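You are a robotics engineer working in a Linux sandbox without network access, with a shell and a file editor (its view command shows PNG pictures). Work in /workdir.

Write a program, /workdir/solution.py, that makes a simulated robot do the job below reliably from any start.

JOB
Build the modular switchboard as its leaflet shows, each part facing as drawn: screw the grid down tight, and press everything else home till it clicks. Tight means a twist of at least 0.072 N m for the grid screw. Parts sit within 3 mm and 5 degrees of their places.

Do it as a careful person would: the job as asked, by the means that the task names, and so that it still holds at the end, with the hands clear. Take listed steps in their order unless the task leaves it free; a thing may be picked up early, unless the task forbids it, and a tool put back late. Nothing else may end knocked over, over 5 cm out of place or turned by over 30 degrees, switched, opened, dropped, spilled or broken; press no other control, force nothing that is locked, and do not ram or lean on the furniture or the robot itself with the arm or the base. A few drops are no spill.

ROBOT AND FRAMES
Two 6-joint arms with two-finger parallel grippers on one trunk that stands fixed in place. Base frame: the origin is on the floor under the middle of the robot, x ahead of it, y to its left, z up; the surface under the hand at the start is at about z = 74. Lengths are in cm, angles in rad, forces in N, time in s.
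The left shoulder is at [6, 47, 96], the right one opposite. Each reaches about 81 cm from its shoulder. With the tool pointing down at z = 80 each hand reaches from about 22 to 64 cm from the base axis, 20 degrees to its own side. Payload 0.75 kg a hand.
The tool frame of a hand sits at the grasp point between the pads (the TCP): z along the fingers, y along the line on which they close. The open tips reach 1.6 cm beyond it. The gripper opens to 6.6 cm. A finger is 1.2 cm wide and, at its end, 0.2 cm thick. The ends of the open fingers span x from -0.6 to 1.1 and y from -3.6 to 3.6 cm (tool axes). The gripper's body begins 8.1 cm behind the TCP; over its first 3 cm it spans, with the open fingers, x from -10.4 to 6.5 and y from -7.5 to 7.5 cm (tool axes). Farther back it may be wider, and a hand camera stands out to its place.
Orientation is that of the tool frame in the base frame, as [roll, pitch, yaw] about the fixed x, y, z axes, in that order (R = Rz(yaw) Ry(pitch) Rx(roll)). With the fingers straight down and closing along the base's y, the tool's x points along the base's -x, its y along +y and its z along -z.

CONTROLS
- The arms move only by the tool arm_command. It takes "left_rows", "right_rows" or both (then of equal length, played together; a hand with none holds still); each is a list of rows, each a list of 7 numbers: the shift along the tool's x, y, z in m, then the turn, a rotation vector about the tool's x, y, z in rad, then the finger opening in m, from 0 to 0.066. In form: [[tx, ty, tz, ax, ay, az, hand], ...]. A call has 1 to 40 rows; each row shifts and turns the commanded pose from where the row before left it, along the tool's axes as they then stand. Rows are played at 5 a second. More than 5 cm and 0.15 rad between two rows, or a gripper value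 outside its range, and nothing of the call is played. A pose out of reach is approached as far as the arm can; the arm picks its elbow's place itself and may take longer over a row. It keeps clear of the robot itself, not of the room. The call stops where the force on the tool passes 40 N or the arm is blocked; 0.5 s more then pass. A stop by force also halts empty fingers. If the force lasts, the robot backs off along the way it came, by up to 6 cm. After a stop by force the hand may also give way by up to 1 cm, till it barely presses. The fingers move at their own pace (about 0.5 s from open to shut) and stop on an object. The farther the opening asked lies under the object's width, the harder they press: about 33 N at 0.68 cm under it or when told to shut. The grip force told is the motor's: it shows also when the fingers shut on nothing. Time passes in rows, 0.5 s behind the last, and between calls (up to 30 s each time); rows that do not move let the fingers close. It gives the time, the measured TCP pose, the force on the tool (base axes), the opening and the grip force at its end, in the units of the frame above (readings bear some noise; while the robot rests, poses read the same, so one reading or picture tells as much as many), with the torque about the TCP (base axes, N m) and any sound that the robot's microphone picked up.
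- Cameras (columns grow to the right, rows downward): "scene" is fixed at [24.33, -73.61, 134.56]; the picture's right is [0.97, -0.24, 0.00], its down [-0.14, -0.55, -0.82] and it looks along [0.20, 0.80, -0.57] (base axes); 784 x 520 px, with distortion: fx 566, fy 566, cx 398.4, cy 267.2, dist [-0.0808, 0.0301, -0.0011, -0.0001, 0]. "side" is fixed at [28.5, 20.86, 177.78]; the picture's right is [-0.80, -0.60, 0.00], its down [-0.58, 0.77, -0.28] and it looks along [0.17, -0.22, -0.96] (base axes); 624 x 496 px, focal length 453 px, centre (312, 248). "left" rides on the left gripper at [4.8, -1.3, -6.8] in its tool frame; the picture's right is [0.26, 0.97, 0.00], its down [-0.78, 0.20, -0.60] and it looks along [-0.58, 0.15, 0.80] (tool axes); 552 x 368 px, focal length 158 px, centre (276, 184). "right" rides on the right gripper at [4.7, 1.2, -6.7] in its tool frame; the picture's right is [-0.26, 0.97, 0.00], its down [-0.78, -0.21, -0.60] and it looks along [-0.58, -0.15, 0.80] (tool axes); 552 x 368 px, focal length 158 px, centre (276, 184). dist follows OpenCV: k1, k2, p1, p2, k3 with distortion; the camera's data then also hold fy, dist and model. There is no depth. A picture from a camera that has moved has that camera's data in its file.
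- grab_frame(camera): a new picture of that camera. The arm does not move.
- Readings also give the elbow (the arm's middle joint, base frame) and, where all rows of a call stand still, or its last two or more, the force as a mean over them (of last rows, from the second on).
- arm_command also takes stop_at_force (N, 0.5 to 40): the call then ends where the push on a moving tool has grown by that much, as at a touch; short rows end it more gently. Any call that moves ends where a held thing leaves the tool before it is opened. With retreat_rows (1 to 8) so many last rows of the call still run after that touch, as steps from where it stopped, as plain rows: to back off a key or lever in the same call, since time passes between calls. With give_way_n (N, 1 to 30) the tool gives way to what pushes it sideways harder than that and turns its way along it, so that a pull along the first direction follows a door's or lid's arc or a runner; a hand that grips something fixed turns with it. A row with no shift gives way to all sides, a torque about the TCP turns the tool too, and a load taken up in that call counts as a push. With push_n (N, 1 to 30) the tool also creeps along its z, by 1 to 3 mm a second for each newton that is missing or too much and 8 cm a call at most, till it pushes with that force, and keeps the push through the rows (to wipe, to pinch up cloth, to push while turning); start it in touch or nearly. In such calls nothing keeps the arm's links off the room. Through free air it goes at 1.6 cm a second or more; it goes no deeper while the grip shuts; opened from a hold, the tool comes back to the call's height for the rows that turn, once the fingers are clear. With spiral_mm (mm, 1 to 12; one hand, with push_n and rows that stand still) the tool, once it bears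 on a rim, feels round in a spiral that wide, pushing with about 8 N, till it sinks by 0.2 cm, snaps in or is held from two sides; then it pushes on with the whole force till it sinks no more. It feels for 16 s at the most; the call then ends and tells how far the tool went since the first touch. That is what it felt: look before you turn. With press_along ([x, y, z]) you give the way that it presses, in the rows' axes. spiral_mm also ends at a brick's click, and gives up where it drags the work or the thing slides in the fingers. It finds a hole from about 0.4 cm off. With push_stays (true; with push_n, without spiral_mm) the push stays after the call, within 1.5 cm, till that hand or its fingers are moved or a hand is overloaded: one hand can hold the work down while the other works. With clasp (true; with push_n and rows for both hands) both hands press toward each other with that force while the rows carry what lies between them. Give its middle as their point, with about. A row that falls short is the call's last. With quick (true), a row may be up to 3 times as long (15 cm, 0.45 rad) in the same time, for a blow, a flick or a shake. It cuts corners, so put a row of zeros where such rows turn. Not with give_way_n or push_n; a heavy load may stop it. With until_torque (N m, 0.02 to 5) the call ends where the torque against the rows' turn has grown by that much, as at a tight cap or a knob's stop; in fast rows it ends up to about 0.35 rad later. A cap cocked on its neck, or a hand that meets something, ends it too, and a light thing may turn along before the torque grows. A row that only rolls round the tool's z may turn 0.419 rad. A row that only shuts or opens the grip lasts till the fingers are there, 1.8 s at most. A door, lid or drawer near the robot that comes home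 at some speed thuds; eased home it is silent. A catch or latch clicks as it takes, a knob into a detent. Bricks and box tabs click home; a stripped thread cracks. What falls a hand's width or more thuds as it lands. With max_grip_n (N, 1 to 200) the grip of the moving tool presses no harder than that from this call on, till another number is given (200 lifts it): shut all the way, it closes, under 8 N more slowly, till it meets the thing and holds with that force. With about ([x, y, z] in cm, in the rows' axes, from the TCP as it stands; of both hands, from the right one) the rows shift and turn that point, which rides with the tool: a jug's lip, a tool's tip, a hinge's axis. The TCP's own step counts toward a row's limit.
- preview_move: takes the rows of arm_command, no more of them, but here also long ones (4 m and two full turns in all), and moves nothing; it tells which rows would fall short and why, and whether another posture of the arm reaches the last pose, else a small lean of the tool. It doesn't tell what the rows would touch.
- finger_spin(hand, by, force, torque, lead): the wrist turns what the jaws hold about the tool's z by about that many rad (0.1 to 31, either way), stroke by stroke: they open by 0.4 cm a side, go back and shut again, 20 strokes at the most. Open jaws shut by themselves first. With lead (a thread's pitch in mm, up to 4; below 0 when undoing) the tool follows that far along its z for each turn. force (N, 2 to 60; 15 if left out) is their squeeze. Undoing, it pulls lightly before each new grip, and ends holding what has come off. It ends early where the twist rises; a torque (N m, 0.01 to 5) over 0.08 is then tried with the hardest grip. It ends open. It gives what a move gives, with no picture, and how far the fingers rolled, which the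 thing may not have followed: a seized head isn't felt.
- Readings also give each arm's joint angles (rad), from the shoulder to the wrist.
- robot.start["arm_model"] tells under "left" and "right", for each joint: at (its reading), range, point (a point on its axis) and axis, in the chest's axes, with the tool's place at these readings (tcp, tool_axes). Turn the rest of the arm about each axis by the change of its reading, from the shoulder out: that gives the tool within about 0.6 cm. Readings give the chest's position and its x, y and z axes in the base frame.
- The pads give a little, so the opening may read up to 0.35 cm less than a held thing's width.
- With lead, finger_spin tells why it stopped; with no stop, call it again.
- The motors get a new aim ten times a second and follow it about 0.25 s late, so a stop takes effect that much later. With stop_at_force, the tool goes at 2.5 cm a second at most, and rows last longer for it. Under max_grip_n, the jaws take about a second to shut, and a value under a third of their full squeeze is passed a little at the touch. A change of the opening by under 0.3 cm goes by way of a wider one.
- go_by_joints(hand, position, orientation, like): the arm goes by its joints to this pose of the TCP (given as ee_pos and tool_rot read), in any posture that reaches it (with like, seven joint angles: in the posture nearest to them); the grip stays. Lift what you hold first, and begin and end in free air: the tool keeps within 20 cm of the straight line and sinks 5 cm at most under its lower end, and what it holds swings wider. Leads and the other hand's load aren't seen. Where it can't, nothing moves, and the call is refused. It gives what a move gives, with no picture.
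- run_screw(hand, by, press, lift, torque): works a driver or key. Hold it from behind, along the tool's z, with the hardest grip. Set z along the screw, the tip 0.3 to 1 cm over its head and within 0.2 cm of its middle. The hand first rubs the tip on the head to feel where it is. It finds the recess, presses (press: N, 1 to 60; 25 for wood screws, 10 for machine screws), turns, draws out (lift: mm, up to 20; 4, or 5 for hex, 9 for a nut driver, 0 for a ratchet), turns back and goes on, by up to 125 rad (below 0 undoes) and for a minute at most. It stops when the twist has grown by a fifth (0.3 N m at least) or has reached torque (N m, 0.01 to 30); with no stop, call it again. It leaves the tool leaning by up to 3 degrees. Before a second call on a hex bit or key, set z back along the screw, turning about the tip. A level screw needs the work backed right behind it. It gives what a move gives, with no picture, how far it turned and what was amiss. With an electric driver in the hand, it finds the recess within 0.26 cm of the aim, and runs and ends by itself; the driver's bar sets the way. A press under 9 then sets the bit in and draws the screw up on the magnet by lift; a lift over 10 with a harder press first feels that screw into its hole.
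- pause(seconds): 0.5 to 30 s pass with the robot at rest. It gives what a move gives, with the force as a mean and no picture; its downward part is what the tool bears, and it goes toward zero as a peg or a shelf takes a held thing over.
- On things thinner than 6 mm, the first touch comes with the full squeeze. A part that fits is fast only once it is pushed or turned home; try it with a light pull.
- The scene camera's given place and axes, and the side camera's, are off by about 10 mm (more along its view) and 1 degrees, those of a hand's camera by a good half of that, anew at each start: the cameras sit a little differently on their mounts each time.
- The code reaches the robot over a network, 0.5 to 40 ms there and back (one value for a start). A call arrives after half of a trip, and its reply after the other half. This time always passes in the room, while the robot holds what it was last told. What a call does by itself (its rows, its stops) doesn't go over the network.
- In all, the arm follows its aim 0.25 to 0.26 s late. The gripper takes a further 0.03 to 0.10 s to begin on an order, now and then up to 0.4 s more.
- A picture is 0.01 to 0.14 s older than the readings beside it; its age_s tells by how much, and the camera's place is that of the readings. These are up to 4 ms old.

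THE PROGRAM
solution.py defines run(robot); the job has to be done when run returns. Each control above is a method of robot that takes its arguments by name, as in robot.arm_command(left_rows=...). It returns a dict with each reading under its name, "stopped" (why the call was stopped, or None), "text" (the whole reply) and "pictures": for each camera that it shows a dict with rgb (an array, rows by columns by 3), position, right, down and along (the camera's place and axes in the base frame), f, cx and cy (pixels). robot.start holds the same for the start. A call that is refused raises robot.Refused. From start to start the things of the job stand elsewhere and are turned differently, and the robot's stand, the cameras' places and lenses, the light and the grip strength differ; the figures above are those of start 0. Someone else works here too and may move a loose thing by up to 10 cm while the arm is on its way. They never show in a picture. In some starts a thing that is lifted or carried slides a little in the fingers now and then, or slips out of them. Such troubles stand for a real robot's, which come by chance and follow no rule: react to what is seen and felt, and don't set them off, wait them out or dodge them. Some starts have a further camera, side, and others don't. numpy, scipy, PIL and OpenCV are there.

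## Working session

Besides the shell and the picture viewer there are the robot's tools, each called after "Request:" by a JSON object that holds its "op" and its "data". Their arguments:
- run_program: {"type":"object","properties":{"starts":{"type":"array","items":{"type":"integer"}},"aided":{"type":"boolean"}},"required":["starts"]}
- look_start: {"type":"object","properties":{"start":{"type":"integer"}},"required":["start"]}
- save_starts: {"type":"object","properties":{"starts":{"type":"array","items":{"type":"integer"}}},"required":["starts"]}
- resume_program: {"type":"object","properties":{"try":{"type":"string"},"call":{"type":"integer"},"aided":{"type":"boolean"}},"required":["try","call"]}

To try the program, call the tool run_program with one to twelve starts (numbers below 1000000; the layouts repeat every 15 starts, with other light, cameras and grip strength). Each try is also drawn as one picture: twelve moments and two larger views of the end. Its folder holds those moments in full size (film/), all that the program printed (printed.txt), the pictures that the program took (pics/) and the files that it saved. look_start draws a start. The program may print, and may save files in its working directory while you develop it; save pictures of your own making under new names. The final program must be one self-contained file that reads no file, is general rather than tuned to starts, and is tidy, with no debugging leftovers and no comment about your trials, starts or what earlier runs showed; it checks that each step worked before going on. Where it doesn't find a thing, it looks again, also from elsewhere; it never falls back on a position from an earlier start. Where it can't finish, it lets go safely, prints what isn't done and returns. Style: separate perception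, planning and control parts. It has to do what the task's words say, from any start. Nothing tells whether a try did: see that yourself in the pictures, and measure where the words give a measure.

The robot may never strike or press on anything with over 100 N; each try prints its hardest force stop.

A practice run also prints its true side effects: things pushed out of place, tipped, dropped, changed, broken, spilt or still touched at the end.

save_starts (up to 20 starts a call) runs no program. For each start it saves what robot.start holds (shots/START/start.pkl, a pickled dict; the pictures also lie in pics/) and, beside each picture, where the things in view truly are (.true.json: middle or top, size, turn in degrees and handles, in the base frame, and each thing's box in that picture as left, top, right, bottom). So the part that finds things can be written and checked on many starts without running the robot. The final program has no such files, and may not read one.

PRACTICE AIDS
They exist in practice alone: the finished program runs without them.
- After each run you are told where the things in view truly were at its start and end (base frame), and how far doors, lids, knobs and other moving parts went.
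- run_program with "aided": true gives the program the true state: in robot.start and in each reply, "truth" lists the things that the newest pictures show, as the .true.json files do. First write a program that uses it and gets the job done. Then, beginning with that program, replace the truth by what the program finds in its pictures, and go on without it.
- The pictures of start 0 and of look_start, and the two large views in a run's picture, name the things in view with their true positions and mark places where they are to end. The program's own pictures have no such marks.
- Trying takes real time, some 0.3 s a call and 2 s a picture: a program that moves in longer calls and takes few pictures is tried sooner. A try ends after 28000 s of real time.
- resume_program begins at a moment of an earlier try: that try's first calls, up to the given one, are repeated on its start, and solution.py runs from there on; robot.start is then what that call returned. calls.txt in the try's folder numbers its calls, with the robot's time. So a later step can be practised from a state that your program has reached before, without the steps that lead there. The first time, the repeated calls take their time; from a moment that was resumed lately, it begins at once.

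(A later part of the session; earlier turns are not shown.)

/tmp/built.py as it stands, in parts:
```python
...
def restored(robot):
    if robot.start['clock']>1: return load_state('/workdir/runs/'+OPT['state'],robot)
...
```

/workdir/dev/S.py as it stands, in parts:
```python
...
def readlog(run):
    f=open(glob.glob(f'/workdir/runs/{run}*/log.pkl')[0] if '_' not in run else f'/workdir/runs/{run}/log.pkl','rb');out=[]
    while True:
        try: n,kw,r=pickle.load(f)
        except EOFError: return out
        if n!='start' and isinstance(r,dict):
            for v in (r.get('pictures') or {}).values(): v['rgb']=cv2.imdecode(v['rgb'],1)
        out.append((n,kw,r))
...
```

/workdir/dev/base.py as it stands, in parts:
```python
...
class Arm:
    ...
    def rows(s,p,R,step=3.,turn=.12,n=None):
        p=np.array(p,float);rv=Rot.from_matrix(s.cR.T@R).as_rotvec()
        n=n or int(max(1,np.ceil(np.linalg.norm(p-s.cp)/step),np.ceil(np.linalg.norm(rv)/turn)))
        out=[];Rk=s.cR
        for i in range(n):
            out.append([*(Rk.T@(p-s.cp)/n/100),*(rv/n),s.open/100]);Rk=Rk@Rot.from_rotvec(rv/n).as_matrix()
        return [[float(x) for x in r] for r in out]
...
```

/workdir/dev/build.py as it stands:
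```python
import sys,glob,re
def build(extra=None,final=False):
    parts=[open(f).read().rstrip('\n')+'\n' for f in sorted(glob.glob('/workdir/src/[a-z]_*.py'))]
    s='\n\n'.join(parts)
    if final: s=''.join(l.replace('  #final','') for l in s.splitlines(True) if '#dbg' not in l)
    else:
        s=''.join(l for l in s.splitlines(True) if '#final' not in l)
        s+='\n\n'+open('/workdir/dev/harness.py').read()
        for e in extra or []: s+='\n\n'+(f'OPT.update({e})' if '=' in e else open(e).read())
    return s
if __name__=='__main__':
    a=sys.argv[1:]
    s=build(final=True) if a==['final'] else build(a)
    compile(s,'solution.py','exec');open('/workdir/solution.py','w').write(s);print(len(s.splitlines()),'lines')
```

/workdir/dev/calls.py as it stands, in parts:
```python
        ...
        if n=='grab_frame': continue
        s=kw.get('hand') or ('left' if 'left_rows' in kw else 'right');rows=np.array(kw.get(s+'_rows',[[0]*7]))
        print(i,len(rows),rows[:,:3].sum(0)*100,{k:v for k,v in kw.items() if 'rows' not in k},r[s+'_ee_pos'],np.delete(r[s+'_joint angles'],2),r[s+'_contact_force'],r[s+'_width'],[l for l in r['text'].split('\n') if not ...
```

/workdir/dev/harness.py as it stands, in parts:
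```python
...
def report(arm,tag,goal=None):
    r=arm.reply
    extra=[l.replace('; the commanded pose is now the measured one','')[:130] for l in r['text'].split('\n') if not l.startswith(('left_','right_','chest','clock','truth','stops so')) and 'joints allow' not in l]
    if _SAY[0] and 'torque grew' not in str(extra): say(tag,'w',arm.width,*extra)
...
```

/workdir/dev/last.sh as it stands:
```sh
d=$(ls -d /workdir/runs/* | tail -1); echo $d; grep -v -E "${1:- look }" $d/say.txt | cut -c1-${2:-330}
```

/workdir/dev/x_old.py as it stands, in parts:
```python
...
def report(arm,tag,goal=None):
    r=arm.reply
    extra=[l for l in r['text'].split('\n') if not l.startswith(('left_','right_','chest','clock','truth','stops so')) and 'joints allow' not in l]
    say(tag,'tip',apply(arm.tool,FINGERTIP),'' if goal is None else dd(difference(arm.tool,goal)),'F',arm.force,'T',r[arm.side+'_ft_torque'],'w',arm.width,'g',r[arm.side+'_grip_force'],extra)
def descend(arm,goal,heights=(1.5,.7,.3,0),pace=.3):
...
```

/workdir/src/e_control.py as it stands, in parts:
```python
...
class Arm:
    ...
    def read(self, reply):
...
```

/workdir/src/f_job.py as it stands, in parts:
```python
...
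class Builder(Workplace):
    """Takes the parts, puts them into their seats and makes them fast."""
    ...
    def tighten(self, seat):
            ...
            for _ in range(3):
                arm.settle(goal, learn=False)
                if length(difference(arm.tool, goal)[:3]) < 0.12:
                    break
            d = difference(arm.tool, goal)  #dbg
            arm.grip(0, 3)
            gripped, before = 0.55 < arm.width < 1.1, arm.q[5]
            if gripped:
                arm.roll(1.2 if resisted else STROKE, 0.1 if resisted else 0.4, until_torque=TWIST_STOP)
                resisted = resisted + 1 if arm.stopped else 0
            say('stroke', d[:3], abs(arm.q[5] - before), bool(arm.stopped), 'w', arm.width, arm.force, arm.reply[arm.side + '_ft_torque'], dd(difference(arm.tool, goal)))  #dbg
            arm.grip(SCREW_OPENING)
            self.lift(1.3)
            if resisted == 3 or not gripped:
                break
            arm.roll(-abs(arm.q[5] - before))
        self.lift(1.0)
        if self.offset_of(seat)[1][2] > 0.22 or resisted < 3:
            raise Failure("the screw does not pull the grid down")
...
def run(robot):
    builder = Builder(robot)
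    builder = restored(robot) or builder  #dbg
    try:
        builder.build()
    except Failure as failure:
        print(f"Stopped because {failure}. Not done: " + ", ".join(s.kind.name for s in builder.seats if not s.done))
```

Request:
{"op": "resume_program", "data": {"try": "027_start21", "call": 242}}

```text
start 21: the program ran to its end; ended at 341 s after 0 calls; force stops 0; side effects: none; picture: runs/029_start21/film.png
truly, at the start (base frame, cm): grey module grid middle [36.2, 24.0, 77.6], turned -90.0 degrees; blue neutral bar middle [53.6, -17.1, 75.9], turned -177.0 degrees; green earth bar middle [57.2, -23.5, 75.9], turned -90.0 degrees; amber indicator module middle [31.3, -40.6, 76.9], turned -34.0 degrees; white rocker switch middle [33.7, -18.2, 76.9], turned 67.0 degrees; white rocker switch middle [40.0, -32.4, 76.9], turned -90.0 degrees; white rocker switch middle [29.9, -27.0, 76.9], turned 85.0 degrees; fan regulator middle [48.8, -39.3, 77.4], turned 155.0 degrees; red power switch middle [32.5, -32.4, 76.9], turned -90.0 degrees; socket module middle [49.0, -31.3, 76.9], turned 24.0 degrees; cream blank module middle [37.1, -26.5, 76.9], turned -30.0 degrees; white rocker switch middle [52.2, -22.0, 76.9], turned 146.0 degrees; grey bell push middle [46.1, -22.3, 76.9], turned -11.0 degrees; white cover plate middle [51.8, 24.0, 77.7], turned -90.0 degrees; black regulator knob middle [55.7, -39.5, 75.9], turned 90.0 degrees; wooden wall box middle [40.2, -3.0, 77.7], turned -90.0 degrees
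truly, at the end (base frame, cm): grey module grid middle [40.3, -2.9, 79.5], turned -90.0 degrees; blue neutral bar middle [43.2, -2.9, 76.5], turned -90.0 degrees; green earth bar middle [37.2, -2.9, 76.5], turned -89.0 degrees; amber indicator module middle [31.3, -40.6, 76.9], turned -34.0 degrees; white rocker switch middle [33.7, -18.2, 76.9], turned 67.0 degrees; white rocker switch middle [40.0, -32.4, 76.9], turned -90.0 degrees; white rocker switch middle [29.9, -27.0, 76.9], turned 85.0 degrees; fan regulator middle [48.8, -39.3, 77.4], turned 155.0 degrees; red power switch middle [32.5, -32.4, 76.9], turned -90.0 degrees; socket module middle [49.0, -31.3, 76.9], turned 24.0 degrees; cream blank module middle [37.1, -26.5, 76.9], turned -30.0 degrees; white rocker switch middle [52.3, -22.0, 76.9], turned 144.0 degrees; grey bell push middle [46.1, -22.3, 76.9], turned -11.0 degrees; white cover plate middle [51.8, 24.0, 77.7], turned -90.0 degrees; black regulator knob middle [55.7, -39.5, 75.9], turned 90.0 degrees; wooden wall box middle [40.2, -2.9, 77.7], turned -90.0 degrees
n.py", line 1401, in __init__
    self.arms = [Arm(robot, side, self.sounds) for side in ("left", "right")]
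                 ~~~^^^^^^^^^^^^^^^^^^^^^^^^^^
  File "solution.py", line 1277, in __init__
    mount = inverse(self.linkage.pose(self.q)) @ camera_pose(robot.start["pictures"][side])
                                                             ~~~~~~~~~~~~~~~~~~~~~~~^^^^^^
KeyError: 'left'
```

```bash
cd /workdir && sh dev/last.sh " look | found " 170 | head -120
```

```text
/workdir/runs/029_start21
[0] Traceback (most recent call last): File "solution.py", line 1926, in run try: globals().get('experiment',_run)(R) ~~~~~~~~~~~~~~~~~~~~~~~~~~~~~~~~^^^ File "solution.p
[0] END clock 341.2 real 0.02 cpu 0.01
```

```bash
cd /workdir && python3 - <<'EOF'
p='src/f_job.py';s=open(p).read()
s=s.replace('''    builder = Builder(robot)
    builder = restored(robot) or builder  #dbg''','''    builder = Builder(robot)  #final
    builder = restored(robot) or Builder(robot)  #dbg''')
open(p,'w').write(s)
EOF
python3 dev/build.py until=8 "state='027_start21/state3.pkl'"
```

```text
1933 lines
```

Request:
{"op": "resume_program", "data": {"try": "027_start21", "call": 242}}

```text
start 21: the program ran to its end; ended at 2154 s after 1284 calls; force stops 0; side effects: none; picture: runs/030_start21/film.png
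truly, at the start (base frame, cm): grey module grid middle [36.2, 24.0, 77.6], turned -90.0 degrees; blue neutral bar middle [53.6, -17.1, 75.9], turned -177.0 degrees; green earth bar middle [57.2, -23.5, 75.9], turned -90.0 degrees; amber indicator module middle [31.3, -40.6, 76.9], turned -34.0 degrees; white rocker switch middle [33.7, -18.2, 76.9], turned 67.0 degrees; white rocker switch middle [40.0, -32.4, 76.9], turned -90.0 degrees; white rocker switch middle [29.9, -27.0, 76.9], turned 85.0 degrees; fan regulator middle [48.8, -39.3, 77.4], turned 155.0 degrees; red power switch middle [32.5, -32.4, 76.9], turned -90.0 degrees; socket module middle [49.0, -31.3, 76.9], turned 24.0 degrees; cream blank module middle [37.1, -26.5, 76.9], turned -30.0 degrees; white rocker switch middle [52.2, -22.0, 76.9], turned 146.0 degrees; grey bell push middle [46.1, -22.3, 76.9], turned -11.0 degrees; white cover plate middle [51.8, 24.0, 77.7], turned -90.0 degrees; black regulator knob middle [55.7, -39.5, 75.9], turned 90.0 degrees; wooden wall box middle [40.2, -3.0, 77.7], turned -90.0 degrees
truly, at the end (base frame, cm): grey module grid middle [40.1, -2.9, 79.5], turned -91.0 degrees; blue neutral bar middle [43.1, -3.1, 76.5], turned -91.0 degrees; green earth bar middle [37.1, -3.0, 76.5], turned -90.0 degrees; grid screw middle [48.5, -16.1, 75.5], turned -3.0 degrees; amber indicator module middle [31.2, -40.6, 76.9], turned -34.0 degrees; white rocker switch middle [33.6, -18.2, 76.9], turned 67.0 degrees; white rocker switch middle [39.9, -32.4, 76.9], turned -90.0 degrees; white rocker switch middle [29.8, -27.0, 76.9], turned 84.0 degrees; fan regulator middle [48.7, -39.3, 77.4], turned 155.0 degrees; red power switch middle [32.4, -32.4, 76.9],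 turned -90.0 degrees; socket module middle [48.9, -31.3, 76.9], turned 24.0 degrees; cream blank module middle [37.0, -26.5, 76.9], turned -30.0 degrees; white rocker switch middle [52.2, -22.0, 76.9], turned 144.0 degrees; grey bell push middle [46.0, -22.3, 76.9], turned -11.0 degrees; white cover plate middle [51.7, 24.0, 77.7], turned -90.0 degrees; black regulator knob middle [55.6, -39.5, 75.9], turned 90.0 degrees
Stopped because no hand can take the grid screw where it lies. Not done: grid screw, amber indicator, white rocker switch, white rocker switch, white rocker switch, fan regulator, red power switch, socket, cream blank, white rocker switch, grey bell push, cover plate, regulator knob
```

```bash
cd /workdir && sh dev/last.sh " look | found | align | confirm " 170 | head -120
```

```text
/workdir/runs/030_start21
[0] SEAT 3 grid screw call 0 t 341.2
[0] PLAN grid screw [15.73 -28.73 0.51] y0.0 t0.0 right 1.14 True tool [15.56 -29.03 3.34] y-120.0 t0.0 [0.02 -9.24 6.48] y-90.2 t0.0
[10] at <3 -4 8|-0.2 -0.1 -0.1> [8.9 2.4 -3.1]
[13] held 31 36 <4 1 -1|-0.1 1.9 0.0> w 0.78
[24] lower 0.7 <4 -3 76|0.0 -0.1 0.1> [1.3 1.8 2.1]
[25] lower 0.4 <-5 -10 32|-0.1 0.2 0.0> [-1.9 -2.6 2.8]
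[28] offset [(19, 26), (24, 26), (24, 26), (20, 36)] <2 -1 49|0.0 0.2 -0.0>
[37] stroke [0.03 0.02 0.04] 5.19 False w 0.77 [-1.7 -2.3 4.4] [0.08, -0.05, 0.12] <8 -5 2|-0.4 -0.1 62.8>
[46] stroke [0.06 -0.03 0.02] 5.19 False w 0.79 [-3.3 -4. 4.3] [0.14, -0.07, 0.12] <5 -3 2|-0.3 -0.2 62.7>
[55] stroke [0.03 -0.04 0.04] 3.5 True w 0.77 [1.2 0.3 -0.8] [0.0, 0.05, -0.06] <4 -2 2|-0.7 0.1 159.7>
[65] stroke [0.05 0.03 0.04] 1.19 False w 0.78 [1.4 0.8 5.3] [-0.09, -0.04, 0.07] <6 1 3|0.1 0.1 -68.2>
[74] stroke [0.07 0.01 0.07] 4.5 True w 0.78 [-1. -0.6 0. ] [0.15, 0.0, -0.08] <12 -4 2|-0.6 -0.1 102.0>
[84] stroke [-0.01 0. 0.07] 1.2 False w 0.78 [1.6 0.5 5.8] [-0.18, 0.1, 0.03] <5 5 4|0.5 -0.4 -68.3>
[93] stroke [0.03 -0.1 0.05] 4.65 True w 0.78 [-1.6 -1.2 -0.4] [0.08, 0.1, -0.03] <25 -21 5|-0.6 -0.0 93.3>
[103] stroke [-0.02 -0.02 0.04] 1.19 False w 0.78 [-2.2 -1.8 1.3] [0.18, -0.1, 0.04] <10 14 5|0.7 -0.0 -68.2>
[112] stroke [-0.08 0.01 0.06] 5.19 False w 0.79 [-0.3 -1.1 7.7] [0.05, -0.12, 0.14] <13 -22 4|0.0 0.0 62.3>
[121] stroke [0.06 -0.07 0.02] 5.19 False w 0.78 [-1.1 -2.4 7. ] [0.16, -0.11, 0.15] <13 -17 -1|-0.2 -0.1 62.2>
[130] ! w 0.0 stopped in row 14 (right hand): the held thing left the tool
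[130] stroke [0.01 -0.07 0.04] 4.57 True w 0.0 [0.4 0.3 0. ] [-0.03, 0.08, 0.01] <-36 45 -4|-0.3 0.0 99.0>
[140] stroke [0.08 -0.05 0.04] 1.19 False w 0.79 [4.5 2. 7.2] [-0.15, 0.12, 0.06] <19 -5 1|0.6 -0.4 -68.5>
[149] ! w 0.0 stopped in row 14 (right hand): the held thing left the tool
[149] stroke [0.02 -0.05 0.05] 4.95 True w 0.0 [-0.7 -0.8 -0.8] [0.09, 0.01, -0.05] <-29 56 3|-0.1 -0.4 77.1>
[159] stroke [0. -0.05 -0.01] 1.18 False w 0.78 [3.7 3.3 5.5] [-0.13, 0.05, 0.1] <1 13 -0|0.4 -0.3 -67.7>
[170] stroke [-0.01 -0.04 0.02] 5.18 False w 0.74 [1.1 -1.2 0.4] [-0.1, 0.08, 0.12] <10 -4 12|-0.5 -0.1 63.0>
[181] stroke [0.04 0.05 -0.01] 5.18 False w 0.77 [2.8 1.9 2.3] [-0.14, -0.01, 0.14] <6 -4 -0|-0.0 0.1 63.1>
[190] ! w 0.0 stopped in row 14 (right hand): the held thing left the tool
[190] stroke [-0.01 -0.05 0.02] 4.84 True w 0.0 [-0.1 -1.6 0.5] [0.01, -0.03, 0.0] <-31 50 0|0.2 0.0 82.8>
[200] stroke [-0.02 0.01 0.03] 1.19 False w 0.79 [-1. 0.2 0.8] [0.14, -0.18, 0.09] <-7 21 -4|0.5 -0.3 -67.7>
[209] stroke [-0.08 -0.01 0.03] 5.18 False w 0.77 [1.6 0.7 5.6] [-0.06, 0.01, 0.13] <11 -3 -1|-0.1 0.1 62.9>
[218] stroke [-0.03 -0.01 0.06] 5.19 False w 0.34 [1.3 2.1 0.5] [0.12, -0.05, 0.02] <8 38 16|0.1 -0.6 62.8>
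[223] offset [(2, 2), (0, 0), (0, 0), (8, 21)] <-2 0 14|-0.0 -0.2 -0.0>
[223] FAILURE the screw does not pull the grid down
[224] offset [(2, 2), (0, 0), (0, 0), (10, 22)] <-2 0 15|-0.0 -0.2 -0.0>
[232] ! w 0.0 stopped in row 14 (right hand): the held thing left the tool
[232] stroke [-0.08 -0. 0.01] 4.73 True w 0.0 [-1.8 -0.4 -1.1] [0.12, -0.03, -0.04] <-32 48 -6|0.0 -0.1 89.4>
[242] stroke [0.02 -0.06 0.01] 1.19 False w 0.79 [-1.1 -1. 1.8] [0.18, -0.17, 0.05] <-12 18 1|0.3 -0.4 -67.7>
[251] stroke [-0.04 0.08 0.03] 5.19 False w 0.79 [-1.2 -1.4 4.4] [0.04, -0.12, 0.1] <10 -9 -3|0.1 0.1 62.4>
[260] ! w 0.0 stopped in row 14 (right hand): the held thing left the tool
[260] stroke [-0.01 -0.01 0.05] 4.87 True w 0.0 [-0.3 -0.9 0. ] [0.1, -0.07, -0.01] <-32 52 -2|0.4 -0.4 80.6>
[270] stroke [0.02 0. 0. ] 1.18 False w 0.78 [1.3 1.6 6.4] [0.08, -0.09, 0.06] <8 9 0|0.5 0.0 -67.6>
[279] stroke [0.04 -0.06 0.04] 5.19 False w 0.69 [3.2 3.3 0.1] [0.19, -0.26, 0.06] <20 31 4|0.2 -0.8 62.8>
[288] stroke [-0.07 0.03 0.02] 5.18 False w 0.77 [-0.2 -0.1 5.2] [0.03, -0.04, 0.1] <10 -10 -2|0.1 0.1 62.7>
[297] ! w 0.0 stopped in row 13 (right hand): the held thing left the tool
[297] stroke [0.01 0.02 0.01] 4.34 True w 0.0 [-0.4 -1.2 0.1] [0.08, 0.02, -0.04] <-57 39 -1|-0.3 0.7 112.1>
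[307] stroke [-0.01 0.05 0.03] 1.19 False w 0.77 [3.9 3.9 8.2] [-0.15, 0.11, 0.1] <8 8 -0|0.3 0.0 -68.4>
[316] stroke [-0.11 -0.02 0.05] 5.19 False w 0.79 [-0.4 -1.1 5.7] [-0.01, -0.06, 0.1] <15 -9 1|0.0 0.2 62.4>
[325] ! w 0.0 stopped in row 13 (right hand): the held thing left the tool
[325] stroke [0.05 -0.05 0.06] 4.58 True w 0.0 [0. 0.1 0.9] [0.12, 0.01, -0.03] <-33 54 2|0.0 -0.4 98.2>
[335] stroke [-0. -0.01 0.04] 1.19 False w 0.77 [0.6 0.8 3.6] [-0.13, 0.08, 0.14] <2 15 2|0.3 -0.2 -68.0>
[344] stroke [-0.06 -0.01 -0.01] 5.19 False w 0.78 [2.2 0.6 5.8] [-0.06, 0.04, 0.07] <10 -7 -2|-0.0 0.1 62.4>
[353] ! w 0.0 stopped in row 13 (right hand): the held thing left the tool
[353] stroke [-0.02 0.02 0. ] 4.61 True w 0.0 [-1.3 -1.2 -0.7] [0.05, -0.02, -0.02] <-39 51 -3|-0.1 -0.2 96.4>
[363] stroke [-0.03 0.06 0.06] 1.18 False w 0.79 [0.5 0.4 0.6] [0.12, -0.01, 0.04] <3 16 3|0.5 -0.1 -68.2>
[372] stroke [-0.01 0.07 0.03] 0.25 True w 0.78 [-1.5 -1.1 -0.6] [0.14, -0.08, -0.06] <7 -4 1|-0.2 -0.1 -14.3>
[382] stroke [-0.02 0.04 0.03] 1.2 False w 0.75 [2.3 2.1 4.8] [-0.08, 0.08, 0.02] <5 10 5|0.5 -0.3 -68.3>
[391] stroke [0.02 -0.02 0. ] 5.18 False w 0.79 [-0.9 -2.5 4.2] [0.07, -0.07, 0.12] <9 -12 -1|0.0 0.2 62.5>
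[400] ! w 0.0 stopped in row 14 (right hand): the held thing left the tool
[400] stroke [-0.03 -0.02 0.04] 5.0 True w 0.0 [-1.7 -2.5 0.6] [0.0, -0.01, 0.02] <-29 50 3|0.1 -0.2 73.8>
[410] stroke [-0.01 -0.02 -0.02] 1.19 False w 0.77 [3. 3.1 5.9] [-0.15, 0.1, 0.08] <-2 21 -3|0.5 -0.2 -68.0>
[415] offset [(10, 15), (6, 7), (19, 27), (13, 33)] <0 -3 40|0.2 0.0 -0.0>
[415] FAILURE the screw does not pull the grid down
[416] offset [(13, 15), (6, 7), (1, 6), (12, 34)] <1 -2 -7|0.1 0.1 -0.0>
[424] stroke [-0.01 0.02 -0.02] 5.18 False w 0.78 [0.5 0.1 7.4] [0.09, 0.08, 0.1] <7 -8 -2|-0.1 0.1 63.1>
[433] stroke [0. 0. 0.03] 5.19 False w 0.78 [0.4 -1.3 3.6] [0.07, -0.05, 0.1] <10 -8 -0|-0.1 0.0 62.7>
[442] stroke [0.03 -0.02 0.01] 5.2 False w 0.0 [3. 4.1 0.8] [0.26, -0.23, 0.01] <12 63 12|0.3 -1.2 62.8>
[451] ! w 0.0 stopped in row 14 (right hand): the held thing left the tool
[451] stroke [-0.02 -0.07 0.03] 5.12 True w 0.0 [-0.3 -0.9 -0.3] [0.13, -0.04, -0.04] <-24 62 8|0.3 -0.3 67.0>
[461] stroke [-0.01 -0.02 0.05] 1.18 False w 0.77 [3.3 3.2 5.7] [-0.16, 0.09, 0.09] <3 4 -3|0.6 -0.0 -68.1>
[470] stroke [-0.06 -0.01 0.03] 5.19 False w 0.78 [0.6 -0.1 4.1] [-0.03, 0.02, 0.1] <7 -8 0|0.1 0.3 62.3>
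[480] ! w 0.0 stopped in row 14 (right hand): the held thing left the tool
[480] stroke [-0.1 -0.07 0. ] 4.73 True w 0.0 [-1.3 -1.3 0.6] [-0.15, 0.04, 0.01] <-34 43 19|-0.1 -0.2 89.5>
[490] stroke [-0.01 0.01 0.01] 1.18 False w 0.77 [1.1 -0.3 3.3] [0.13, -0.08, 0.08] <3 11 -2|0.5 -0.0 -67.9>
[499] ! w 0.0 stopped in row 14 (right hand): the held thing left the tool
[499] stroke [-0.04 -0.02 -0.01] 5.19 True w 0.0 [-2.8 -2.1 1. ] [0.1, -0.01, -0.05] <-21 59 6|0.2 -0.5 63.1>
[509] stroke [0.02 -0.01 0.05] 1.19 False w 0.78 [2.3 2.1 6.3] [-0.16, 0.1, 0.15] <-1 27 2|0.4 -0.5 -67.8>
[518] ! w 0.0 stopped in row 14 (right hand): the held thing left the tool
[518] stroke [-0. -0.02 0.01] 5.19 True w 0.0 [-0.1 -0.1 0.2] [0.02, 0.06, -0.04] <-0 64 10|0.4 -0.8 62.9>
[528] stroke [-0.05 0.03 -0.03] 1.18 False w 0.78 [4.9 4.9 2.8] [-0.09, 0.06, 0.1] <-0 23 -0|0.6 0.0 -68.2>
[537] stroke [0.07 0.02 0.04] 5.19 False w 0.73 [1.9 0.7 7.6] [-0.11, 0.06, 0.13] <21 -4 10|-0.1 -0.0 62.9>
[546] ! w 0.0 stopped in row 14 (right hand): the held thing left the tool
[546] stroke [0.02 -0.02 0.07] 5.19 True w 0.0 [-2.4 -1.5 1.4] [0.09, -0.02, -0.05] <-16 57 8|0.2 -0.6 63.0>
[556] stroke [0.03 0.05 0.01] 1.19 False w 0.78 [-1.1 -2.4 2.8] [0.17, -0.11, 0.08] <6 14 3|0.4 -0.4 -68.2>
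[565] ! w 0.0 stopped in row 14 (right hand): the held thing left the tool
[565] stroke [-0. 0.01 0.04] 5.18 True w 0.0 [2.8 1.9 0.1] [-0.13, 0.11, -0.02] <-12 63 10|0.2 -0.8 63.9>
[575] stroke [0.06 -0.05 0.06] 1.19 False w 0.78 [2. 3.4 4.7] [-0.14, 0.03, 0.12] <1 22 4|0.3 -0.5 -67.7>
[584] stroke [-0.02 0.05 0.05] 5.18 False w 0.73 [1.6 1.2 4.8] [-0.11, 0.09, 0.11] <14 -5 7|0.0 -0.1 63.0>
[593] ! w 0.0 stopped in row 14 (right hand): the held thing left the tool
[593] stroke [-0.08 0.03 0. ] 4.66 True w 0.0 [0.1 1.4 0.2] [0.09, -0.01, 0.0] <-33 54 -0|0.3 -0.1 93.7>
[603] stroke [0.06 -0.02 -0.01] 1.18 False w 0.78 [2.3 3.2 5.1] [-0.21, 0.03, 0.1] <1 14 -2|0.3 0.1 -67.9>
[608] offset [(4, 6), (3, 5), (4, 7), (9, 28)] <-0 -3 -2|0.2 -0.0 -0.0>
[608] FAILURE the screw does not pull the grid down
[609] offset [(6, 7), (4, 5), (2, 5), (9, 29)] <-0 -2 -2|0.1 -0.0 -0.0>
[617] stroke [0.02 -0.01 0.04] 5.18 False w 0.74 [-2. -3. 4.5] [0.02, -0.11, 0.09] <16 -6 2|-0.1 -0.1 63.1>
[626] stroke [-0.03 -0.02 0.04] 5.19 False w 0.73 [-2.4 -0.9 3.3] [0.14, -0.12, 0.04] <16 1 14|-0.0 -0.1 62.4>
[635] stroke [-0.06 -0.08 0. ] 5.19 False w 0.78 [-1.9 -3.2 3.7] [0.13, -0.16, 0.11] <16 -1 -3|-0.2 -0.0 62.7>
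[644] stroke [-0.01 -0.07 0.01] 5.19 False w 0.74 [1.2 -0.2 6.2] [-0.07, 0.0, 0.05] <14 -12 8|-0.0 0.2 62.6>
[653] stroke [-0.01 -0.02 0.03] 5.19 False w 0.74 [2.5 1.9 6.9] [-0.15, 0.1, 0.06] <10 -16 7|-0.1 0.2 62.4>
[662] stroke [0. -0.05 0.01] 5.18 False w 0.74 [-0.2 -0.6 5.6] [-0.05, 0.01, 0.06] <14 -10 10|0.2 0.3 62.3>
[671] stroke [-0.03 -0.03 -0. ] 5.2 False w 0.0 [0.8 3. 0.7] [0.17, -0.07, 0.03] <7 63 16|0.1 -0.9 62.7>
[680] stroke [0.01 -0.04 0.01] 5.19 False w 0.0 [-0.1 -0.2 1.9] [0.04, -0.11, 0.01] <8 72 17|0.3 -1.1 62.9>
[689] ! w 0.0 stopped in row 14 (right hand): the held thing left the tool
[689] stroke [0.01 -0.02 0.05] 5.2 True w 0.0 [-1.7 -0.6 -0.3] [-0.03, 0.1, -0.03] <-12 68 10|0.0 -0.8 62.6>
[699] stroke [-0. 0. 0.04] 1.19 False w 0.78 [0. -0.6 2.5] [0.16, -0.21, 0.07] <-2 17 8|0.4 -0.1 -68.4>
[708] stroke [-0.06 0.02 0. ] 5.19 False w 0.74 [-0.5 -1.3 7. ] [-0.06, -0.04, 0.07] <14 -5 8|0.1 0.0 62.2>
[717] ! w 0.0 stopped in row 14 (right hand): the held thing left the tool
[717] stroke [-0.02 -0.01 0.02] 5.2 True w 0.0 [-0.7 -1.1 0.6] [0.03, 0.06, -0.01] <-5 60 4|0.5 -0.5 62.3>
[727] stroke [-0.01 -0.07 -0.01] 1.19 False w 0.75 [-0.9 0.3 5.1] [-0.02, -0.01, 0.11] <-4 23 9|0.4 -0.3 -67.6>
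[736] stroke [-0.04 -0.03 -0.04] 5.2 False w 0.0 [2.7 4.7 0.4] [0.2, -0.18, 0.05] <19 59 12|0.3 -1.2 62.5>
[745] stroke [-0. -0.06 0.03] 5.18 False w 0.78 [-1.4 -1.5 6.7] [0.0, -0.04, 0.1] <13 -2 0|0.2 0.1 62.7>
[754] stroke [-0.02 0.03 0.01] 5.19 False w 0.34 [6. 5.3 0.4] [0.04, 0.09, 0.0] <24 42 14|0.3 -1.1 62.8>
[763] ! w 0.0 stopped in row 14 (right hand): the held thing left the tool
[763] stroke [-0.04 -0.1 0.01] 5.19 True w 0.0 [-2. -2.2 -0.1] [0.09, 0.02, -0.01] <-12 68 9|0.4 -0.6 63.1>
[773] stroke [-0.03 0.01 0.04] 0.04 True w 0.75 [-1. -0.6 5.3] [0.1, -0.08, -0.03] <-1 5 5|0.2 -0.0 -2.5>
[784] stroke [0.02 0.08 0.09] 1.19 False w 0.72 [-1. -2.9 -0.2] [0.03, 0.02, 0.03] <40 -20 17|0.2 -0.2 -68.4>
[793] stroke [-0.08 0.05 0.02] 5.18 False w 0.77 [-1.5 -2.5 3.8] [0.08, -0.03, 0.13] <10 -10 -4|-0.0 0.2 63.3>
[798] offset [(15, 16), (9, 13), (7, 15), (16, 32)] <2 -0 -10|-0.0 0.1 -0.0>
[798] FAILURE the screw does not pull the grid down
[799] offset [(12, 15), (7, 13), (7, 15), (21, 33)] <0 -2 -8|0.1 0.0 -0.0>
[807] ! w 0.0 stopped in row 13 (right hand): the held thing left the tool
```

```bash
cd /workdir && grep -n -E "SEAT|PLAN|FAILURE|END|found" runs/030_start21/say.txt | cut -c1-170 | tail -22; cat runs/030_start21/printed.txt | tail -5; ls runs/030_start21; grep -l -i "twist\|screw" runs/0[012]*/printed.txt | head -20
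```

```text
67:[415] FAILURE the screw does not pull the grid down
97:[608] FAILURE the screw does not pull the grid down
123:[798] FAILURE the screw does not pull the grid down
148:[987] FAILURE the screw does not pull the grid down
172:[1177] FAILURE the screw does not pull the grid down
180:[1229] SEAT 4 grid screw call 1228 t 2079.3
183:[1235] found regulator knob [15.42 -36.54 -0. ] y0.0 t0.1 1.06 0.0
185:[1238] found grid screw [10.6 -10.75 0. ] y-0.0 t0.0 1.03 0.0
186:[1238] PLAN grid screw [10.6 -10.75 0. ] y-0.0 t0.0 right 5.11 True tool [10.68 -10.88 2.87] y120.0 t24.0 [-0.1 8.97 6.52] y60.0 t24.0
195:[1257] FAILURE the grid screw has turned in the fingers
197:[1266] PLAN grid screw [ 8.9 -14. 0. ] y0.0 t0.0 right 4.4 True tool [ 8.89 -14.02 2.88] y60.0 t18.0 [-0.02 9.06 6.53] y59.9 t18.0
199:[1269] FAILURE the grid screw is not where it was
202:[1275] found grid screw [ 1.51 -12.15 5.9 ] y-0.0 t0.0 0.75 0.0
203:[1275] PLAN grid screw [ 1.51 -12.15 5.9 ] y-0.0 t0.0 right 4.4 True tool [ 1.49 -12.13 8.78] y-60.0 t18.0 [-0.02 9.06 6.53] y59.9 t18.0
205:[1278] FAILURE the grid screw is not where it was
208:[1284] found grid screw [15.5 -6.42 0.43] y0.2 t89.7 0.88 0.0
209:[1284] FAILURE no hand can take the grid screw where it lies
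210:[1284] FAILURE no hand can take the grid screw where it lies
211:[1284] FAILURE no hand can take the grid screw where it lies
212:[1284] FAILURE no hand can take the grid screw where it lies
213:[1284] FAILURE no hand can take the grid screw where it lies
214:[1284] END clock 2153.5 real 2572.48 cpu 89.31
Stopped because no hand can take the grid screw where it lies. Not done: grid screw, amber indicator, white rocker switch, white rocker switch, white rocker switch, fan regulator, red power switch, socket, cream blank, white rocker switch, grey bell push, cover plate, regulator knob
calls.txt
film
film.png
log.pkl
pics
printed.txt
say.txt
solution.py
state3.pkl
state4.pkl
runs/027_start21/printed.txt
```

```bash
cd /workdir && cat dev/x3.py dev/x4.py dev/x5.py | cut -c1-260; grep -l finger_spin runs/*/calls.txt; grep -l run_screw runs/*/calls.txt
```

```text
def experiment(robot):
    J=resumed(robot,1);L,R=J.arms
    import json;J.parts=true_parts(json.load(open('/workdir/shots/1/pics/000_scene.true.json'))['things'],origin(R))
    get=lambda k:[p for p in J.parts if p.kind is k]
    for part,goal,h,off,kw in ((get(GREEN_BAR)[0],shift(-3,0,FLOOR),1.2,(.15,-.15),dict(push_n=12,spiral_mm=4)),(get(BLUE_BAR)[0],shift(3,0,FLOOR),1.2,(0,0),dict(push_n=12,spiral_mm=4)),(get(GRID)[0],shift(0,0,LEDGE_TOP),1.4,(0,0),dict(push_n=8,spiral_mm=4))):
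        c=xtake(J,part,goal);arm=c.arm;xhover(J,part,c,h,off)
        arm.set_grip(0,2,press_along=down(arm),**kw);report(arm,'spiral');say('   believed',pp(arm.tool@c.held));arm.picture();tell(J,part.name,arm)
        xrelease(J,part,c)
    part=get(SCREW)[0];c=xtake(J,part,shift(0,-9,4.1));arm=c.arm;xhover(J,part,c,1.0)
def experiment(robot):
    J=resumed(robot,1);L,R=J.arms;out=[]
    g=shift(-2,-8,12)@FINGERS_DOWN;R.go(shift(z=3)@g,keep_lead=False);R.go(g,.3)
    for size,n in ((.002,12),(.004,8),(.008,6),(.012,5),(.018,4),(.03,3),(.06,2),(.12,1)):
        q=[]
        for k in range(8):
            c=R.linkage.pose(R.q+R.lead);a=R.linkage.pose(R.q)
            R.command([R.linkage.joints(shift(*(unit(np.array([-1,-.3,-.5]))*size*(i+1)))@c) for i in range(n)]);q.append(difference(R.linkage.pose(R.q),a))
        say(size,n,'mean mm/mrad',np.mean(q,0)*[10,10,10,1e3,1e3,1e3],'sd',np.std(q,0)*[10,10,10,1e3,1e3,1e3])
    for size,n in ((.0001,8),(.0004,6),(.0015,3),(.004,2)):
        q=[]
        for k in range(6):
            a=R.linkage.pose(R.q)
            R.command([R.q+R.lead+np.eye(6)[5]*size*(i+1) for i in range(n)]);q.append(difference(R.linkage.pose(R.q),a))
        say('rot',size*1e3,n,'mean mm/mrad',np.mean(q,0)*[10,10,10,1e3,1e3,1e3],'sd',np.std(q,0)*[10,10,10,1e3,1e3,1e3])
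def experiment(robot):
    J=resumed(robot,1);L,R=J.arms;arm=R
    def gbj(q,tag):
        T=arm.linkage.pose(q);t=arm.reply['clock'];q0=arm.q
        try: arm.read(robot.go_by_joints(hand=arm.side,position=T[:3,3].tolist(),orientation=Rotation.from_matrix(T[:3,:3]).as_euler('xyz').tolist(),like=np.insert(q,2,0).tolist()))
        except robot.Refused: return
        arm.lead=q-arm.q
        say(tag,f'{arm.reply["clock"]-t:.1f}s','asked',((q-q0)*1e3).round(),'lead',(arm.lead*1e3).round(),difference(arm.linkage.pose(arm.q),T)[:3],arm.force,arm.reply['stopped'])
    g=shift(-2,-8,14)@FINGERS_DOWN;Q=arm.calibration.joints
    gbj(Q(g),'far');say(arm.reply['text'][-300:]);gbj(Q(g),'same');gbj(arm.q,'here')
    for d in ((0,0,3),(0,0,0),(0,0,-1),(0,0,-2),(.3,0,-2),(-.3,0,-2),(0,.3,-2),(0,-.3,-2),(2,2,-2),(0,0,-2),(-2,-2,-2),(0,0,-2)): gbj(Q(shift(*d)@g),d)
    arm.read(robot.pause(seconds=3));say((Q(shift(0,0,-2)@g)-arm.q)*1e3)
    arm.read(robot.pause(seconds=6));say((Q(shift(0,0,-2)@g)-arm.q)*1e3)
runs/015_start1/calls.txt
runs/017_start1/calls.txt
```

```bash
cd /workdir && cat > dev/t8.py <<'EOF'
from dev.S import *
for run in ('015','016','017','018','019'):
    try: LG=readlog(run)
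    except Exception as e: print(run,e);continue
    print('RUN',run)
    for i,(n,kw,r) in enumerate(LG):
        if isinstance(r,str): continue
        if n=='finger_spin' or 'until_torque' in kw:
            s=kw.get('hand') or ('left' if 'left_rows' in kw else 'right');rows=np.array(kw.get(s+'_rows',[[0]*7]))
            print(i,n[:6],len(rows),rows[:,5].sum().round(1),{k:v for k,v in kw.items() if 'rows' not in k and k!='hand'},r[s+'_ee_pos'],r[s+'_ft_torque'][2],r[s+'_width'],r[s+'_grip_force'],[l[:150].replace('; the commanded pose is now the measured one','') for l in r['text'].split('\n') if not l.startswith(('left_','right_','chest','clock','truth','stops so')) and 'joints allow' not in l])
EOF
python3 -m dev.t8 | cut -c1-330 | head -70
```

```text
RUN 015
4 finger 1 0 {'by': 6.28, 'force': 15, 'torque': 0.1, 'lead': 1.0} [40.4, -7.52, 82.65] 0.0 0.0 26.3 ['fingers rolled: 0.0', 'strokes: 0', 'stopped: the grip shut on nothing']
6 finger 1 0 {'by': 6.28, 'force': 15, 'torque': 0.1, 'lead': 1.0} [40.38, -7.54, 82.62] -0.03 0.0 26.0 ['fingers rolled: 0.0', 'strokes: 0', 'stopped: the jaws are shut, and hold nothing']
8 finger 1 0 {'by': 6.28, 'force': 15, 'torque': 0.1, 'lead': 1.0} [40.37, -7.55, 82.6] -0.01 0.0 25.8 ['fingers rolled: 0.0', 'strokes: 0', 'stopped: the jaws are shut, and hold nothing']
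10 finger 1 0 {'by': 6.28, 'force': 15, 'torque': 0.1, 'lead': 1.0} [40.37, -7.56, 82.58] -0.01 0.0 26.1 ['fingers rolled: 0.0', 'strokes: 0', 'stopped: the jaws are shut, and hold nothing']
RUN 016
RUN 017
9 finger 1 0 {'by': 6.28, 'force': 15, 'torque': 0.1, 'lead': 0.7} [39.89, -7.33, 81.82] 0.05 0.81 20.9 ['fingers rolled: 4.608', 'strokes: 5', 'stopped: the arm has no room for the strokes']
RUN 018
9 arm_co 16 5.2 {'max_grip_n': 15, 'until_torque': 0.1} [40.05, -6.72, 81.65] -0.02 0.81 14.0 []
13 arm_co 16 5.2 {'max_grip_n': 15, 'until_torque': 0.1} [40.21, -6.67, 81.64] 0.01 0.81 20.9 []
17 arm_co 16 5.2 {'max_grip_n': 15, 'until_torque': 0.1} [40.17, -6.85, 81.56] 0.0 0.78 20.2 []
21 arm_co 16 5.2 {'max_grip_n': 15, 'until_torque': 0.1} [40.16, -6.7, 81.59] -0.03 0.81 13.4 []
25 arm_co 16 5.2 {'max_grip_n': 15, 'until_torque': 0.1} [40.12, -6.79, 81.56] -0.01 0.81 19.8 []
29 arm_co 16 5.2 {'max_grip_n': 15, 'until_torque': 0.1} [40.06, -6.74, 81.45] -0.01 0.78 24.4 []
33 arm_co 16 5.2 {'max_grip_n': 15, 'until_torque': 0.1} [40.09, -6.72, 81.43] -0.02 0.81 20.7 []
37 arm_co 16 5.2 {'max_grip_n': 15, 'until_torque': 0.1} [40.07, -6.73, 81.45] 0.02 0.81 17.6 []
41 arm_co 16 5.2 {'max_grip_n': 15, 'until_torque': 0.1} [40.3, -7.05, 81.44] -0.1 0.78 18.9 ['stopped in row 6 (right hand): the torque grew by the amount asked']
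RUN 019
34 arm_co 33 0.9 {'until_torque': 0.1} [40.18, -6.96, 81.61] 0.03 0.73 33.6 []
45 arm_co 33 0.9 {'until_torque': 0.15} [40.1, -7.14, 81.52] 0.08 0.78 32.9 []
54 arm_co 33 0.9 {'until_torque': 0.2} [40.17, -6.98, 81.62] 0.0 0.78 33.0 []
64 arm_co 33 0.9 {'until_torque': 0.3} [40.12, -7.12, 81.44] 0.07 0.78 33.5 []
75 arm_co 33 0.9 {'until_torque': 0.5} [40.31, -6.91, 81.59] 0.07 0.73 32.7 []
```

```bash
cd /workdir && cat > dev/t8.py <<'EOF'
from dev.S import *
def t6(r,s): return -Rotation.from_euler('xyz',r[s+'_tool_rot']).as_matrix()[:,2]@r[s+'_ft_torque']
for run in sys.argv[2:]:
    LG=readlog(run);o=[];back=[];still=[]
    for i,(n,kw,r) in enumerate(LG[:int(sys.argv[1])]):
        if isinstance(r,str) or n!='arm_command': continue
        s='left' if 'left_rows' in kw else 'right';rows=np.array(kw[s+'_rows'])
        if 'until_torque' in kw: o.append(f"{i}:{kw['until_torque']}/{rows[-1,5]:.2f}{'S' if r['stopped'] and 'torque' in r['stopped'] else ''} {t6(r,s):.2f} g{r[s+'_grip_force']:.0f} w{r[s+'_width']}")
        elif abs(rows[:,:5]).max()==0 and rows[:,5].sum()<-.5: back.append(t6(r,s))
        elif abs(rows[:,:6]).max()==0: still.append(t6(r,s))
    print(run,' | '.join(o));print(' back',np.round(back,2));print(' still',np.round(still,2))
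EOF
python3 -m dev.t8 220 030 020 021 022 | cut -c1-1500; grep -h -i -E "torque|spin" runs/02[0-2]*/say.txt | cut -c1-200 | head -30
```

```text
030 37:0.11/0.37 0.12 g33 w0.77 | 46:0.11/0.37 0.12 g33 w0.79 | 55:0.11/0.37S -0.06 g34 w0.77 | 65:0.11/0.10 0.07 g33 w0.78 | 74:0.11/0.37S -0.08 g33 w0.78 | 84:0.11/0.10 0.03 g33 w0.78 | 93:0.11/0.37S -0.03 g33 w0.78 | 103:0.11/0.10 0.04 g33 w0.78 | 112:0.11/0.37 0.14 g33 w0.79 | 121:0.11/0.37 0.15 g33 w0.78 | 130:0.11/0.37 0.01 g25 w0.0 | 140:0.11/0.10 0.06 g33 w0.79 | 149:0.11/0.37 -0.05 g25 w0.0 | 159:0.11/0.10 0.10 g33 w0.78 | 170:0.11/0.37 0.12 g34 w0.74 | 181:0.11/0.37 0.14 g33 w0.77 | 190:0.11/0.37 -0.00 g26 w0.0 | 200:0.11/0.10 0.09 g33 w0.79 | 209:0.11/0.37 0.13 g33 w0.77 | 218:0.11/0.37 0.02 g33 w0.34
 back [-0.01  0.01 -0.01 -0.05 -0.06 -0.01 -0.01 -0.01 -0.01  0.01  0.    0.03  0.02 -0.04  0.04  0.01 -0.02 -0.03  0.02]
 still [ 0.    0.02  0.05  0.01  0.05  0.05  0.01 -0.06  0.04  0.06  0.01 -0.01  0.02  0.02  0.    0.02  0.01 -0.03  0.02  0.02  0.03  0.   -0.02  0.02  0.02 -0.03  0.03 -0.02  0.02 -0.    0.01 -0.01  0.02  0.06 -0.   -0.07
  0.03 -0.    0.05  0.02  0.06  0.01]
020 11:0.04/0.05S -0.07 g33 w0.78 | 22:0.06/0.05S -0.01 g33 w0.78 | 33:0.08/0.05S -0.02 g33 w0.78 | 44:0.1/0.05S -0.01 g33 w0.78 | 55:0.12/0.05S -0.06 g33 w0.76 | 66:0.1/0.14S -0.03 g33 w0.73 | 77:0.13/0.14S -0.03 g33 w0.76 | 88:0.13/0.36S -0.14 g33 w0.73 | 99:0.16/0.36S -0.10 g33 w0.78 | 110:0.2/0.36 0.06 g33 w0.76 | 121:0.3/0.36 -0.02 g23 w0.0
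 back [ 0.02 -0.09 -0.02  0.01 -0.03 -0.07]
 still [ 0.06 -0.   -0.01  0.01  0.02 -0.02  0.05  0.06 -0.01  0.04  0.04]
021 
 back []
 still [-0.01  0.02 -0.   -0.   -0.07 -0.03 -0.03 -0.01 -0.06 -0.03  0.   -0.04  0.06]
022 
 back []
 still [ 0.05 -0.02  0.01 -0.    0.03 -0.01 -0.   -0.03  0.01  0.11  0.13  0.02 -0.03 -0.05 -0.12 -0.2  -0.03  0.02 -0.05 -0.13 -0.16 -0.22 -0.28  0.02  0.07  0.01 -0.12  0.04  0.02 -0.04 -0.01]
[12] turn rate 0.05 T 0.04 0.06 -0.07 q6 1.30 stopped in row 10 (right hand): the torque grew by the amount asked; the commanded pose is now the measured one None in hand [ 0.22 -0.03  1.36] w 0.78 g 
[23] turn rate 0.05 T 0.06 0.0 -0.01 q6 1.06 stopped in row 5 (right hand): the torque grew by the amount asked; the commanded pose is now the measured one None in hand [ 0.15 -0.05  1.41] w 0.78 g 32
[34] turn rate 0.05 T 0.08 -0.01 -0.02 q6 1.04 stopped in row 5 (right hand): the torque grew by the amount asked; the commanded pose is now the measured one None in hand [ 0.12 -0.04  1.49] w 0.78 g 
[45] turn rate 0.05 T 0.1 0.01 -0.01 q6 1.04 stopped in row 5 (right hand): the torque grew by the amount asked; the commanded pose is now the measured one None in hand [ 0.17 -0.04  1.48] w 0.78 g 32
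[56] turn rate 0.05 T 0.12 0.02 -0.06 q6 1.64 stopped in row 17 (right hand): the torque grew by the amount asked; the commanded pose is now the measured one None in hand [ 0.33 -0.02  1.39] w 0.76 g 
[67] turn rate 0.15 T 0.1 -0.02 -0.03 q6 1.47 stopped in row 7 (right hand): the torque grew by the amount asked; the commanded pose is now the measured one None in hand [ 0.36 -0.03  1.44] w 0.73 g 3
[78] turn rate 0.15 T 0.13 0.04 -0.03 q6 2.55 stopped in row 15 (right hand): the torque grew by the amount asked; the commanded pose is now the measured one None in hand [ 0.76 -0.03  1.45] w 0.76 g 
[89] turn rate 0.4 T 0.13 0.06 -0.14 q6 2.43 stopped in row 7 (right hand): the torque grew by the amount asked; the commanded pose is now the measured one None in hand [ 0.48 -0.03  1.47] w 0.73 g 32
[100] turn rate 0.4 T 0.16 -0.01 -0.1 q6 1.99 stopped in row 6 (right hand): the torque grew by the amount asked; the commanded pose is now the measured one None in hand [ 0.59 -0.11  1.36] w 0.78 g 3
```

```bash
cd /workdir && for r in 021; do sed -n '/^def experiment/,$p' runs/$r*/solution.py | cut -c1-330; cut -c1-260 runs/$r*/say.txt | head -24; done; sed -n '/^def experiment/,$p' runs/020*/solution.py | cut -c1-300;  cut -c1-330 runs/020*/say.txt | tail -4
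```

```text
def experiment(robot):
    J=resumed(robot,1);L,R=J.arms;arm=R
    import json;J.parts=true_parts(json.load(open('/workdir/shots/1/pics/000_scene.true.json'))['things'],origin(R))
    get=lambda k:[p for p in J.parts if p.kind is k]
    get(GRID)[0].pose=shift(z=4.1);J.built=[Thing(BOX),get(GRID)[0]];J.box=shift()
    J.parts=[p for p in J.parts if p.kind not in (BLUE_BAR,GREEN_BAR) and p is not get(SCREW)[0]]
    arm.set_grip(1.5,3);arm.go(shift(z=6)@arm.tool,.4)
    S=list(slots())
    for i,n in ((4,0),(3,0),(2,1),(6,0)):
        k,x,y,_=S[i]
        xput(J,get(k)[n],shift(x,y,2.3),2.6,push_n=15,spiral_mm=4)
[3] PLAN fan regulator right 0.57 take z [-0.    0.16 -0.99] put z [ 0.    0.16 -0.99] q [ 0.83  0.9   0.97  0.12  1.15 -0.77]
[5] look right 2.06 55 70 [0.04 0.01 0.02][ 0.1 -0.  -0. ]
[10] lowered tip [ 11.3  -28.62   2.37] [-0.1   0.11 -0.14][-0.2 -0.1  0.3] F [1.4 0.1 1. ] T [-0.07, -0.01, 0.04] w 5.64 g 0.0 []
[11] grip tip [ 11.21 -28.58   2.36]  F [-2.4 -0.5  2.5] T [0.04, -0.18, -0.01] w 4.37 g 32.6 []
[16]    see  held [ 0.01 -0.02 -0.03][-0.4 -0.7 -0. ] 85 86 box [-0.01  0.06  0.04] y-0.4 t0.1 217 238 off goal [-0.09 -0.19  5.71][0.9 0.8 0.7]
[21] lowered tip [ 3.18 -4.47  7.02] [-0.08 -0.12 -0.23][-0.4 -0.1  0.2] F [-3.6 -5.6 -0.6] T [0.05, -0.13, 0.01] w 4.37 g 33.2 []
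[22]    see  held [-0.   -0.02  0.01][0.3 0.1 0.2] 82 86 box [-0.03  0.06  0.01] y-0.6 t0.2 228 277 off goal [-0.07 -0.28  2.4 ][-0.7 -0.4  0.1]
[23] spiral tip [ 3.36 -4.12  4.82]  F [4.7 4.6 6.3] T [-0.13, 0.16, 0.02] w 4.37 g 33.2 ['the right tool went since the first touch: [0.14, 0.27, -2.1]', 'stopped in row 2 (right hand): it sank and bears again, or is held from two sides; the commanded pose is
[24]    see  held [-0.06 -0.01  0.02][ 0.2 -0.8  0.2] 73 84 box [-0.04  0.05  0.01] y-0.6 t0.4 234 293 off goal [0.08 0.16 0.2 ][ 0.2 -0.2  0.1]
[24]    truth fan regulator [ 3.4 -4.4  4.7] foot/top [2.5 7. ] yaw -1.0 tilt 0
[25] open tip [ 3.36 -4.14  5.04]  F [-4.3 -6.1  0.5] T [0.11, -0.06, -0.01] w 5.29 g 0.1 []
[27]    truth fan regulator [ 3.4 -4.4  4.8] foot/top [2.5 7. ] yaw 0.0 tilt 0
[27] clock 368.0
[27] PLAN rocker switch right 1.26 take z [ 0.23  0.21 -0.95] put z [ 0.    0.31 -0.95] q [ 0.84  0.91  0.97  0.25  1.02 -0.82]
[29] look right 2.19 97 132 [ 0.02 -0.   -0.05][-0.1  0.1 -0. ]
[34] lowered tip [ -9.49 -15.28   2.54] [-0.01  0.02  0.01][-0.2 -0.2  0.1] F [1.1 0.2 2.6] T [-0.1, 0.08, -0.07] w 5.59 g 0.2 []
[35] grip tip [ -9.47 -15.23   2.54]  F [-0.1 -0.4  4. ] T [-0.04, 0.08, -0.07] w 4.37 g 32.8 []
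[40]    see  held [ 0.08 -0.01 -0.05][-0.8  2.6  0.3] 65 73 box [-0.01  0.05  0.02] y-0.8 t0.5 229 276 off goal [-0.21 -0.41  5.97][-2.4  0.5 -0.1]
[45] lowered tip [ 3.26 -1.07  7.32] [-0.05 -0.03 -0.06][0.2 0.4 0.1] F [-1.9 -1.5  2.1] T [-0.07, -0.04, 0.05] w 4.37 g 33.1 []
[46]    see  held [0.   0.   0.01][0.  0.3 0.3] 51 73 box [-0.05  0.07  0.  ] y-0.6 t0.4 240 296 off goal [-0.08 -0.23  2.5 ][-0.1  0.5 -0.2]
[47] spiral tip [ 3.36 -0.87  6.32]  F [2.7 1.6 3.5] T [-0.13, 0.14, 0.03] w 4.37 g 33.1 ['the right tool went since the first touch: [0.01, -0.02, 0.01]', 'heard: snap', 'stopped in row 2 (right hand): it sank and bears again, or is held from two sides; the c
[48]    see  held [-0.07 -0.   -0.03][-0.  -0.7 -0.2] 53 73 box [-0.03  0.11 -0.  ] y-0.5 t0.4 243 310 off goal [0.02 0.05 1.55][ 2.   0.4 -0.1]
[48]    truth white rocker switch [ 3.4 -1.1  5.5] foot/top [3.7 7.3] yaw -1.0 tilt 4
[48]    truth white rocker switch [ -0.2 -29.4   1.7] foot/top [0.  3.5] yaw 0.0 tilt 0
def experiment(robot):
    J=resumed(robot,1);L,R=J.arms;arm=R
    def see(tag=''):
        p=arm.picture()
        b=locate([p],Thing(BOX),spread(.2,.2,.1,.005,.005,.01),(4,3,2),[Thing(GRID.shape,shift(z=4.1))])
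        say(tag,'in hand',apply(inverse(p.tool)@b.pose,[0,-9,5]),'w',arm.width,'g',arm.reply['right_grip_force'],'yaw',[t['yaw'] for t in robot.truth if 'screw' in t['name']][0],'lead6',arm.lead[5]*1e3)
        return apply(b.pose,[0,-9,4.62])
    def centre(x):
        h=see()
        for k in range(5):
            d=(h-apply(arm.tool,[x,0,1.63]))
            if length(d[:2])<.13 and abs(d[2])<.07: break
            arm.go(shift(*d*.7)@arm.tool,.3)
    for rate,T in ((.05,.04),(.05,.06),(.05,.08),(.05,.1),(.05,.12),(.15,.1),(.15,.13),(.4,.13),(.4,.16),(.4,.2),(.4,.3)):
        arm.roll(1-arm.q[5],1.5);centre(.05)
        arm.set_grip(0,5,max_grip_n=200);see('GRIP');t0=arm.reply['right_ft_torque']
        arm.roll(1.8,0,rate=rate,until_torque=T);see(f'turn rate {rate} T {T} {t0[2]} {arm.reply["right_ft_torque"][2]} q6 {arm.q[5]:.2f} {arm.reply["stopped"]} {arm.reply.get("heard")}')
[113]  in hand [-0.72 -0.87  1.45] w 1.46 g 0.2 yaw -156.0 lead6 6.56
[120] GRIP in hand [-0.64 -0.04  1.41] w 0.0 g 23.3 yaw 31.0 lead6 7.22
[122] turn rate 0.4 T 0.3 0.05 -0.01 q6 2.73 None None in hand [-0.19  0.26  1.38] w 0.0 g 23.4 yaw 31.0 lead6 18.44
[122] real 236.86 cpu 1.5
```

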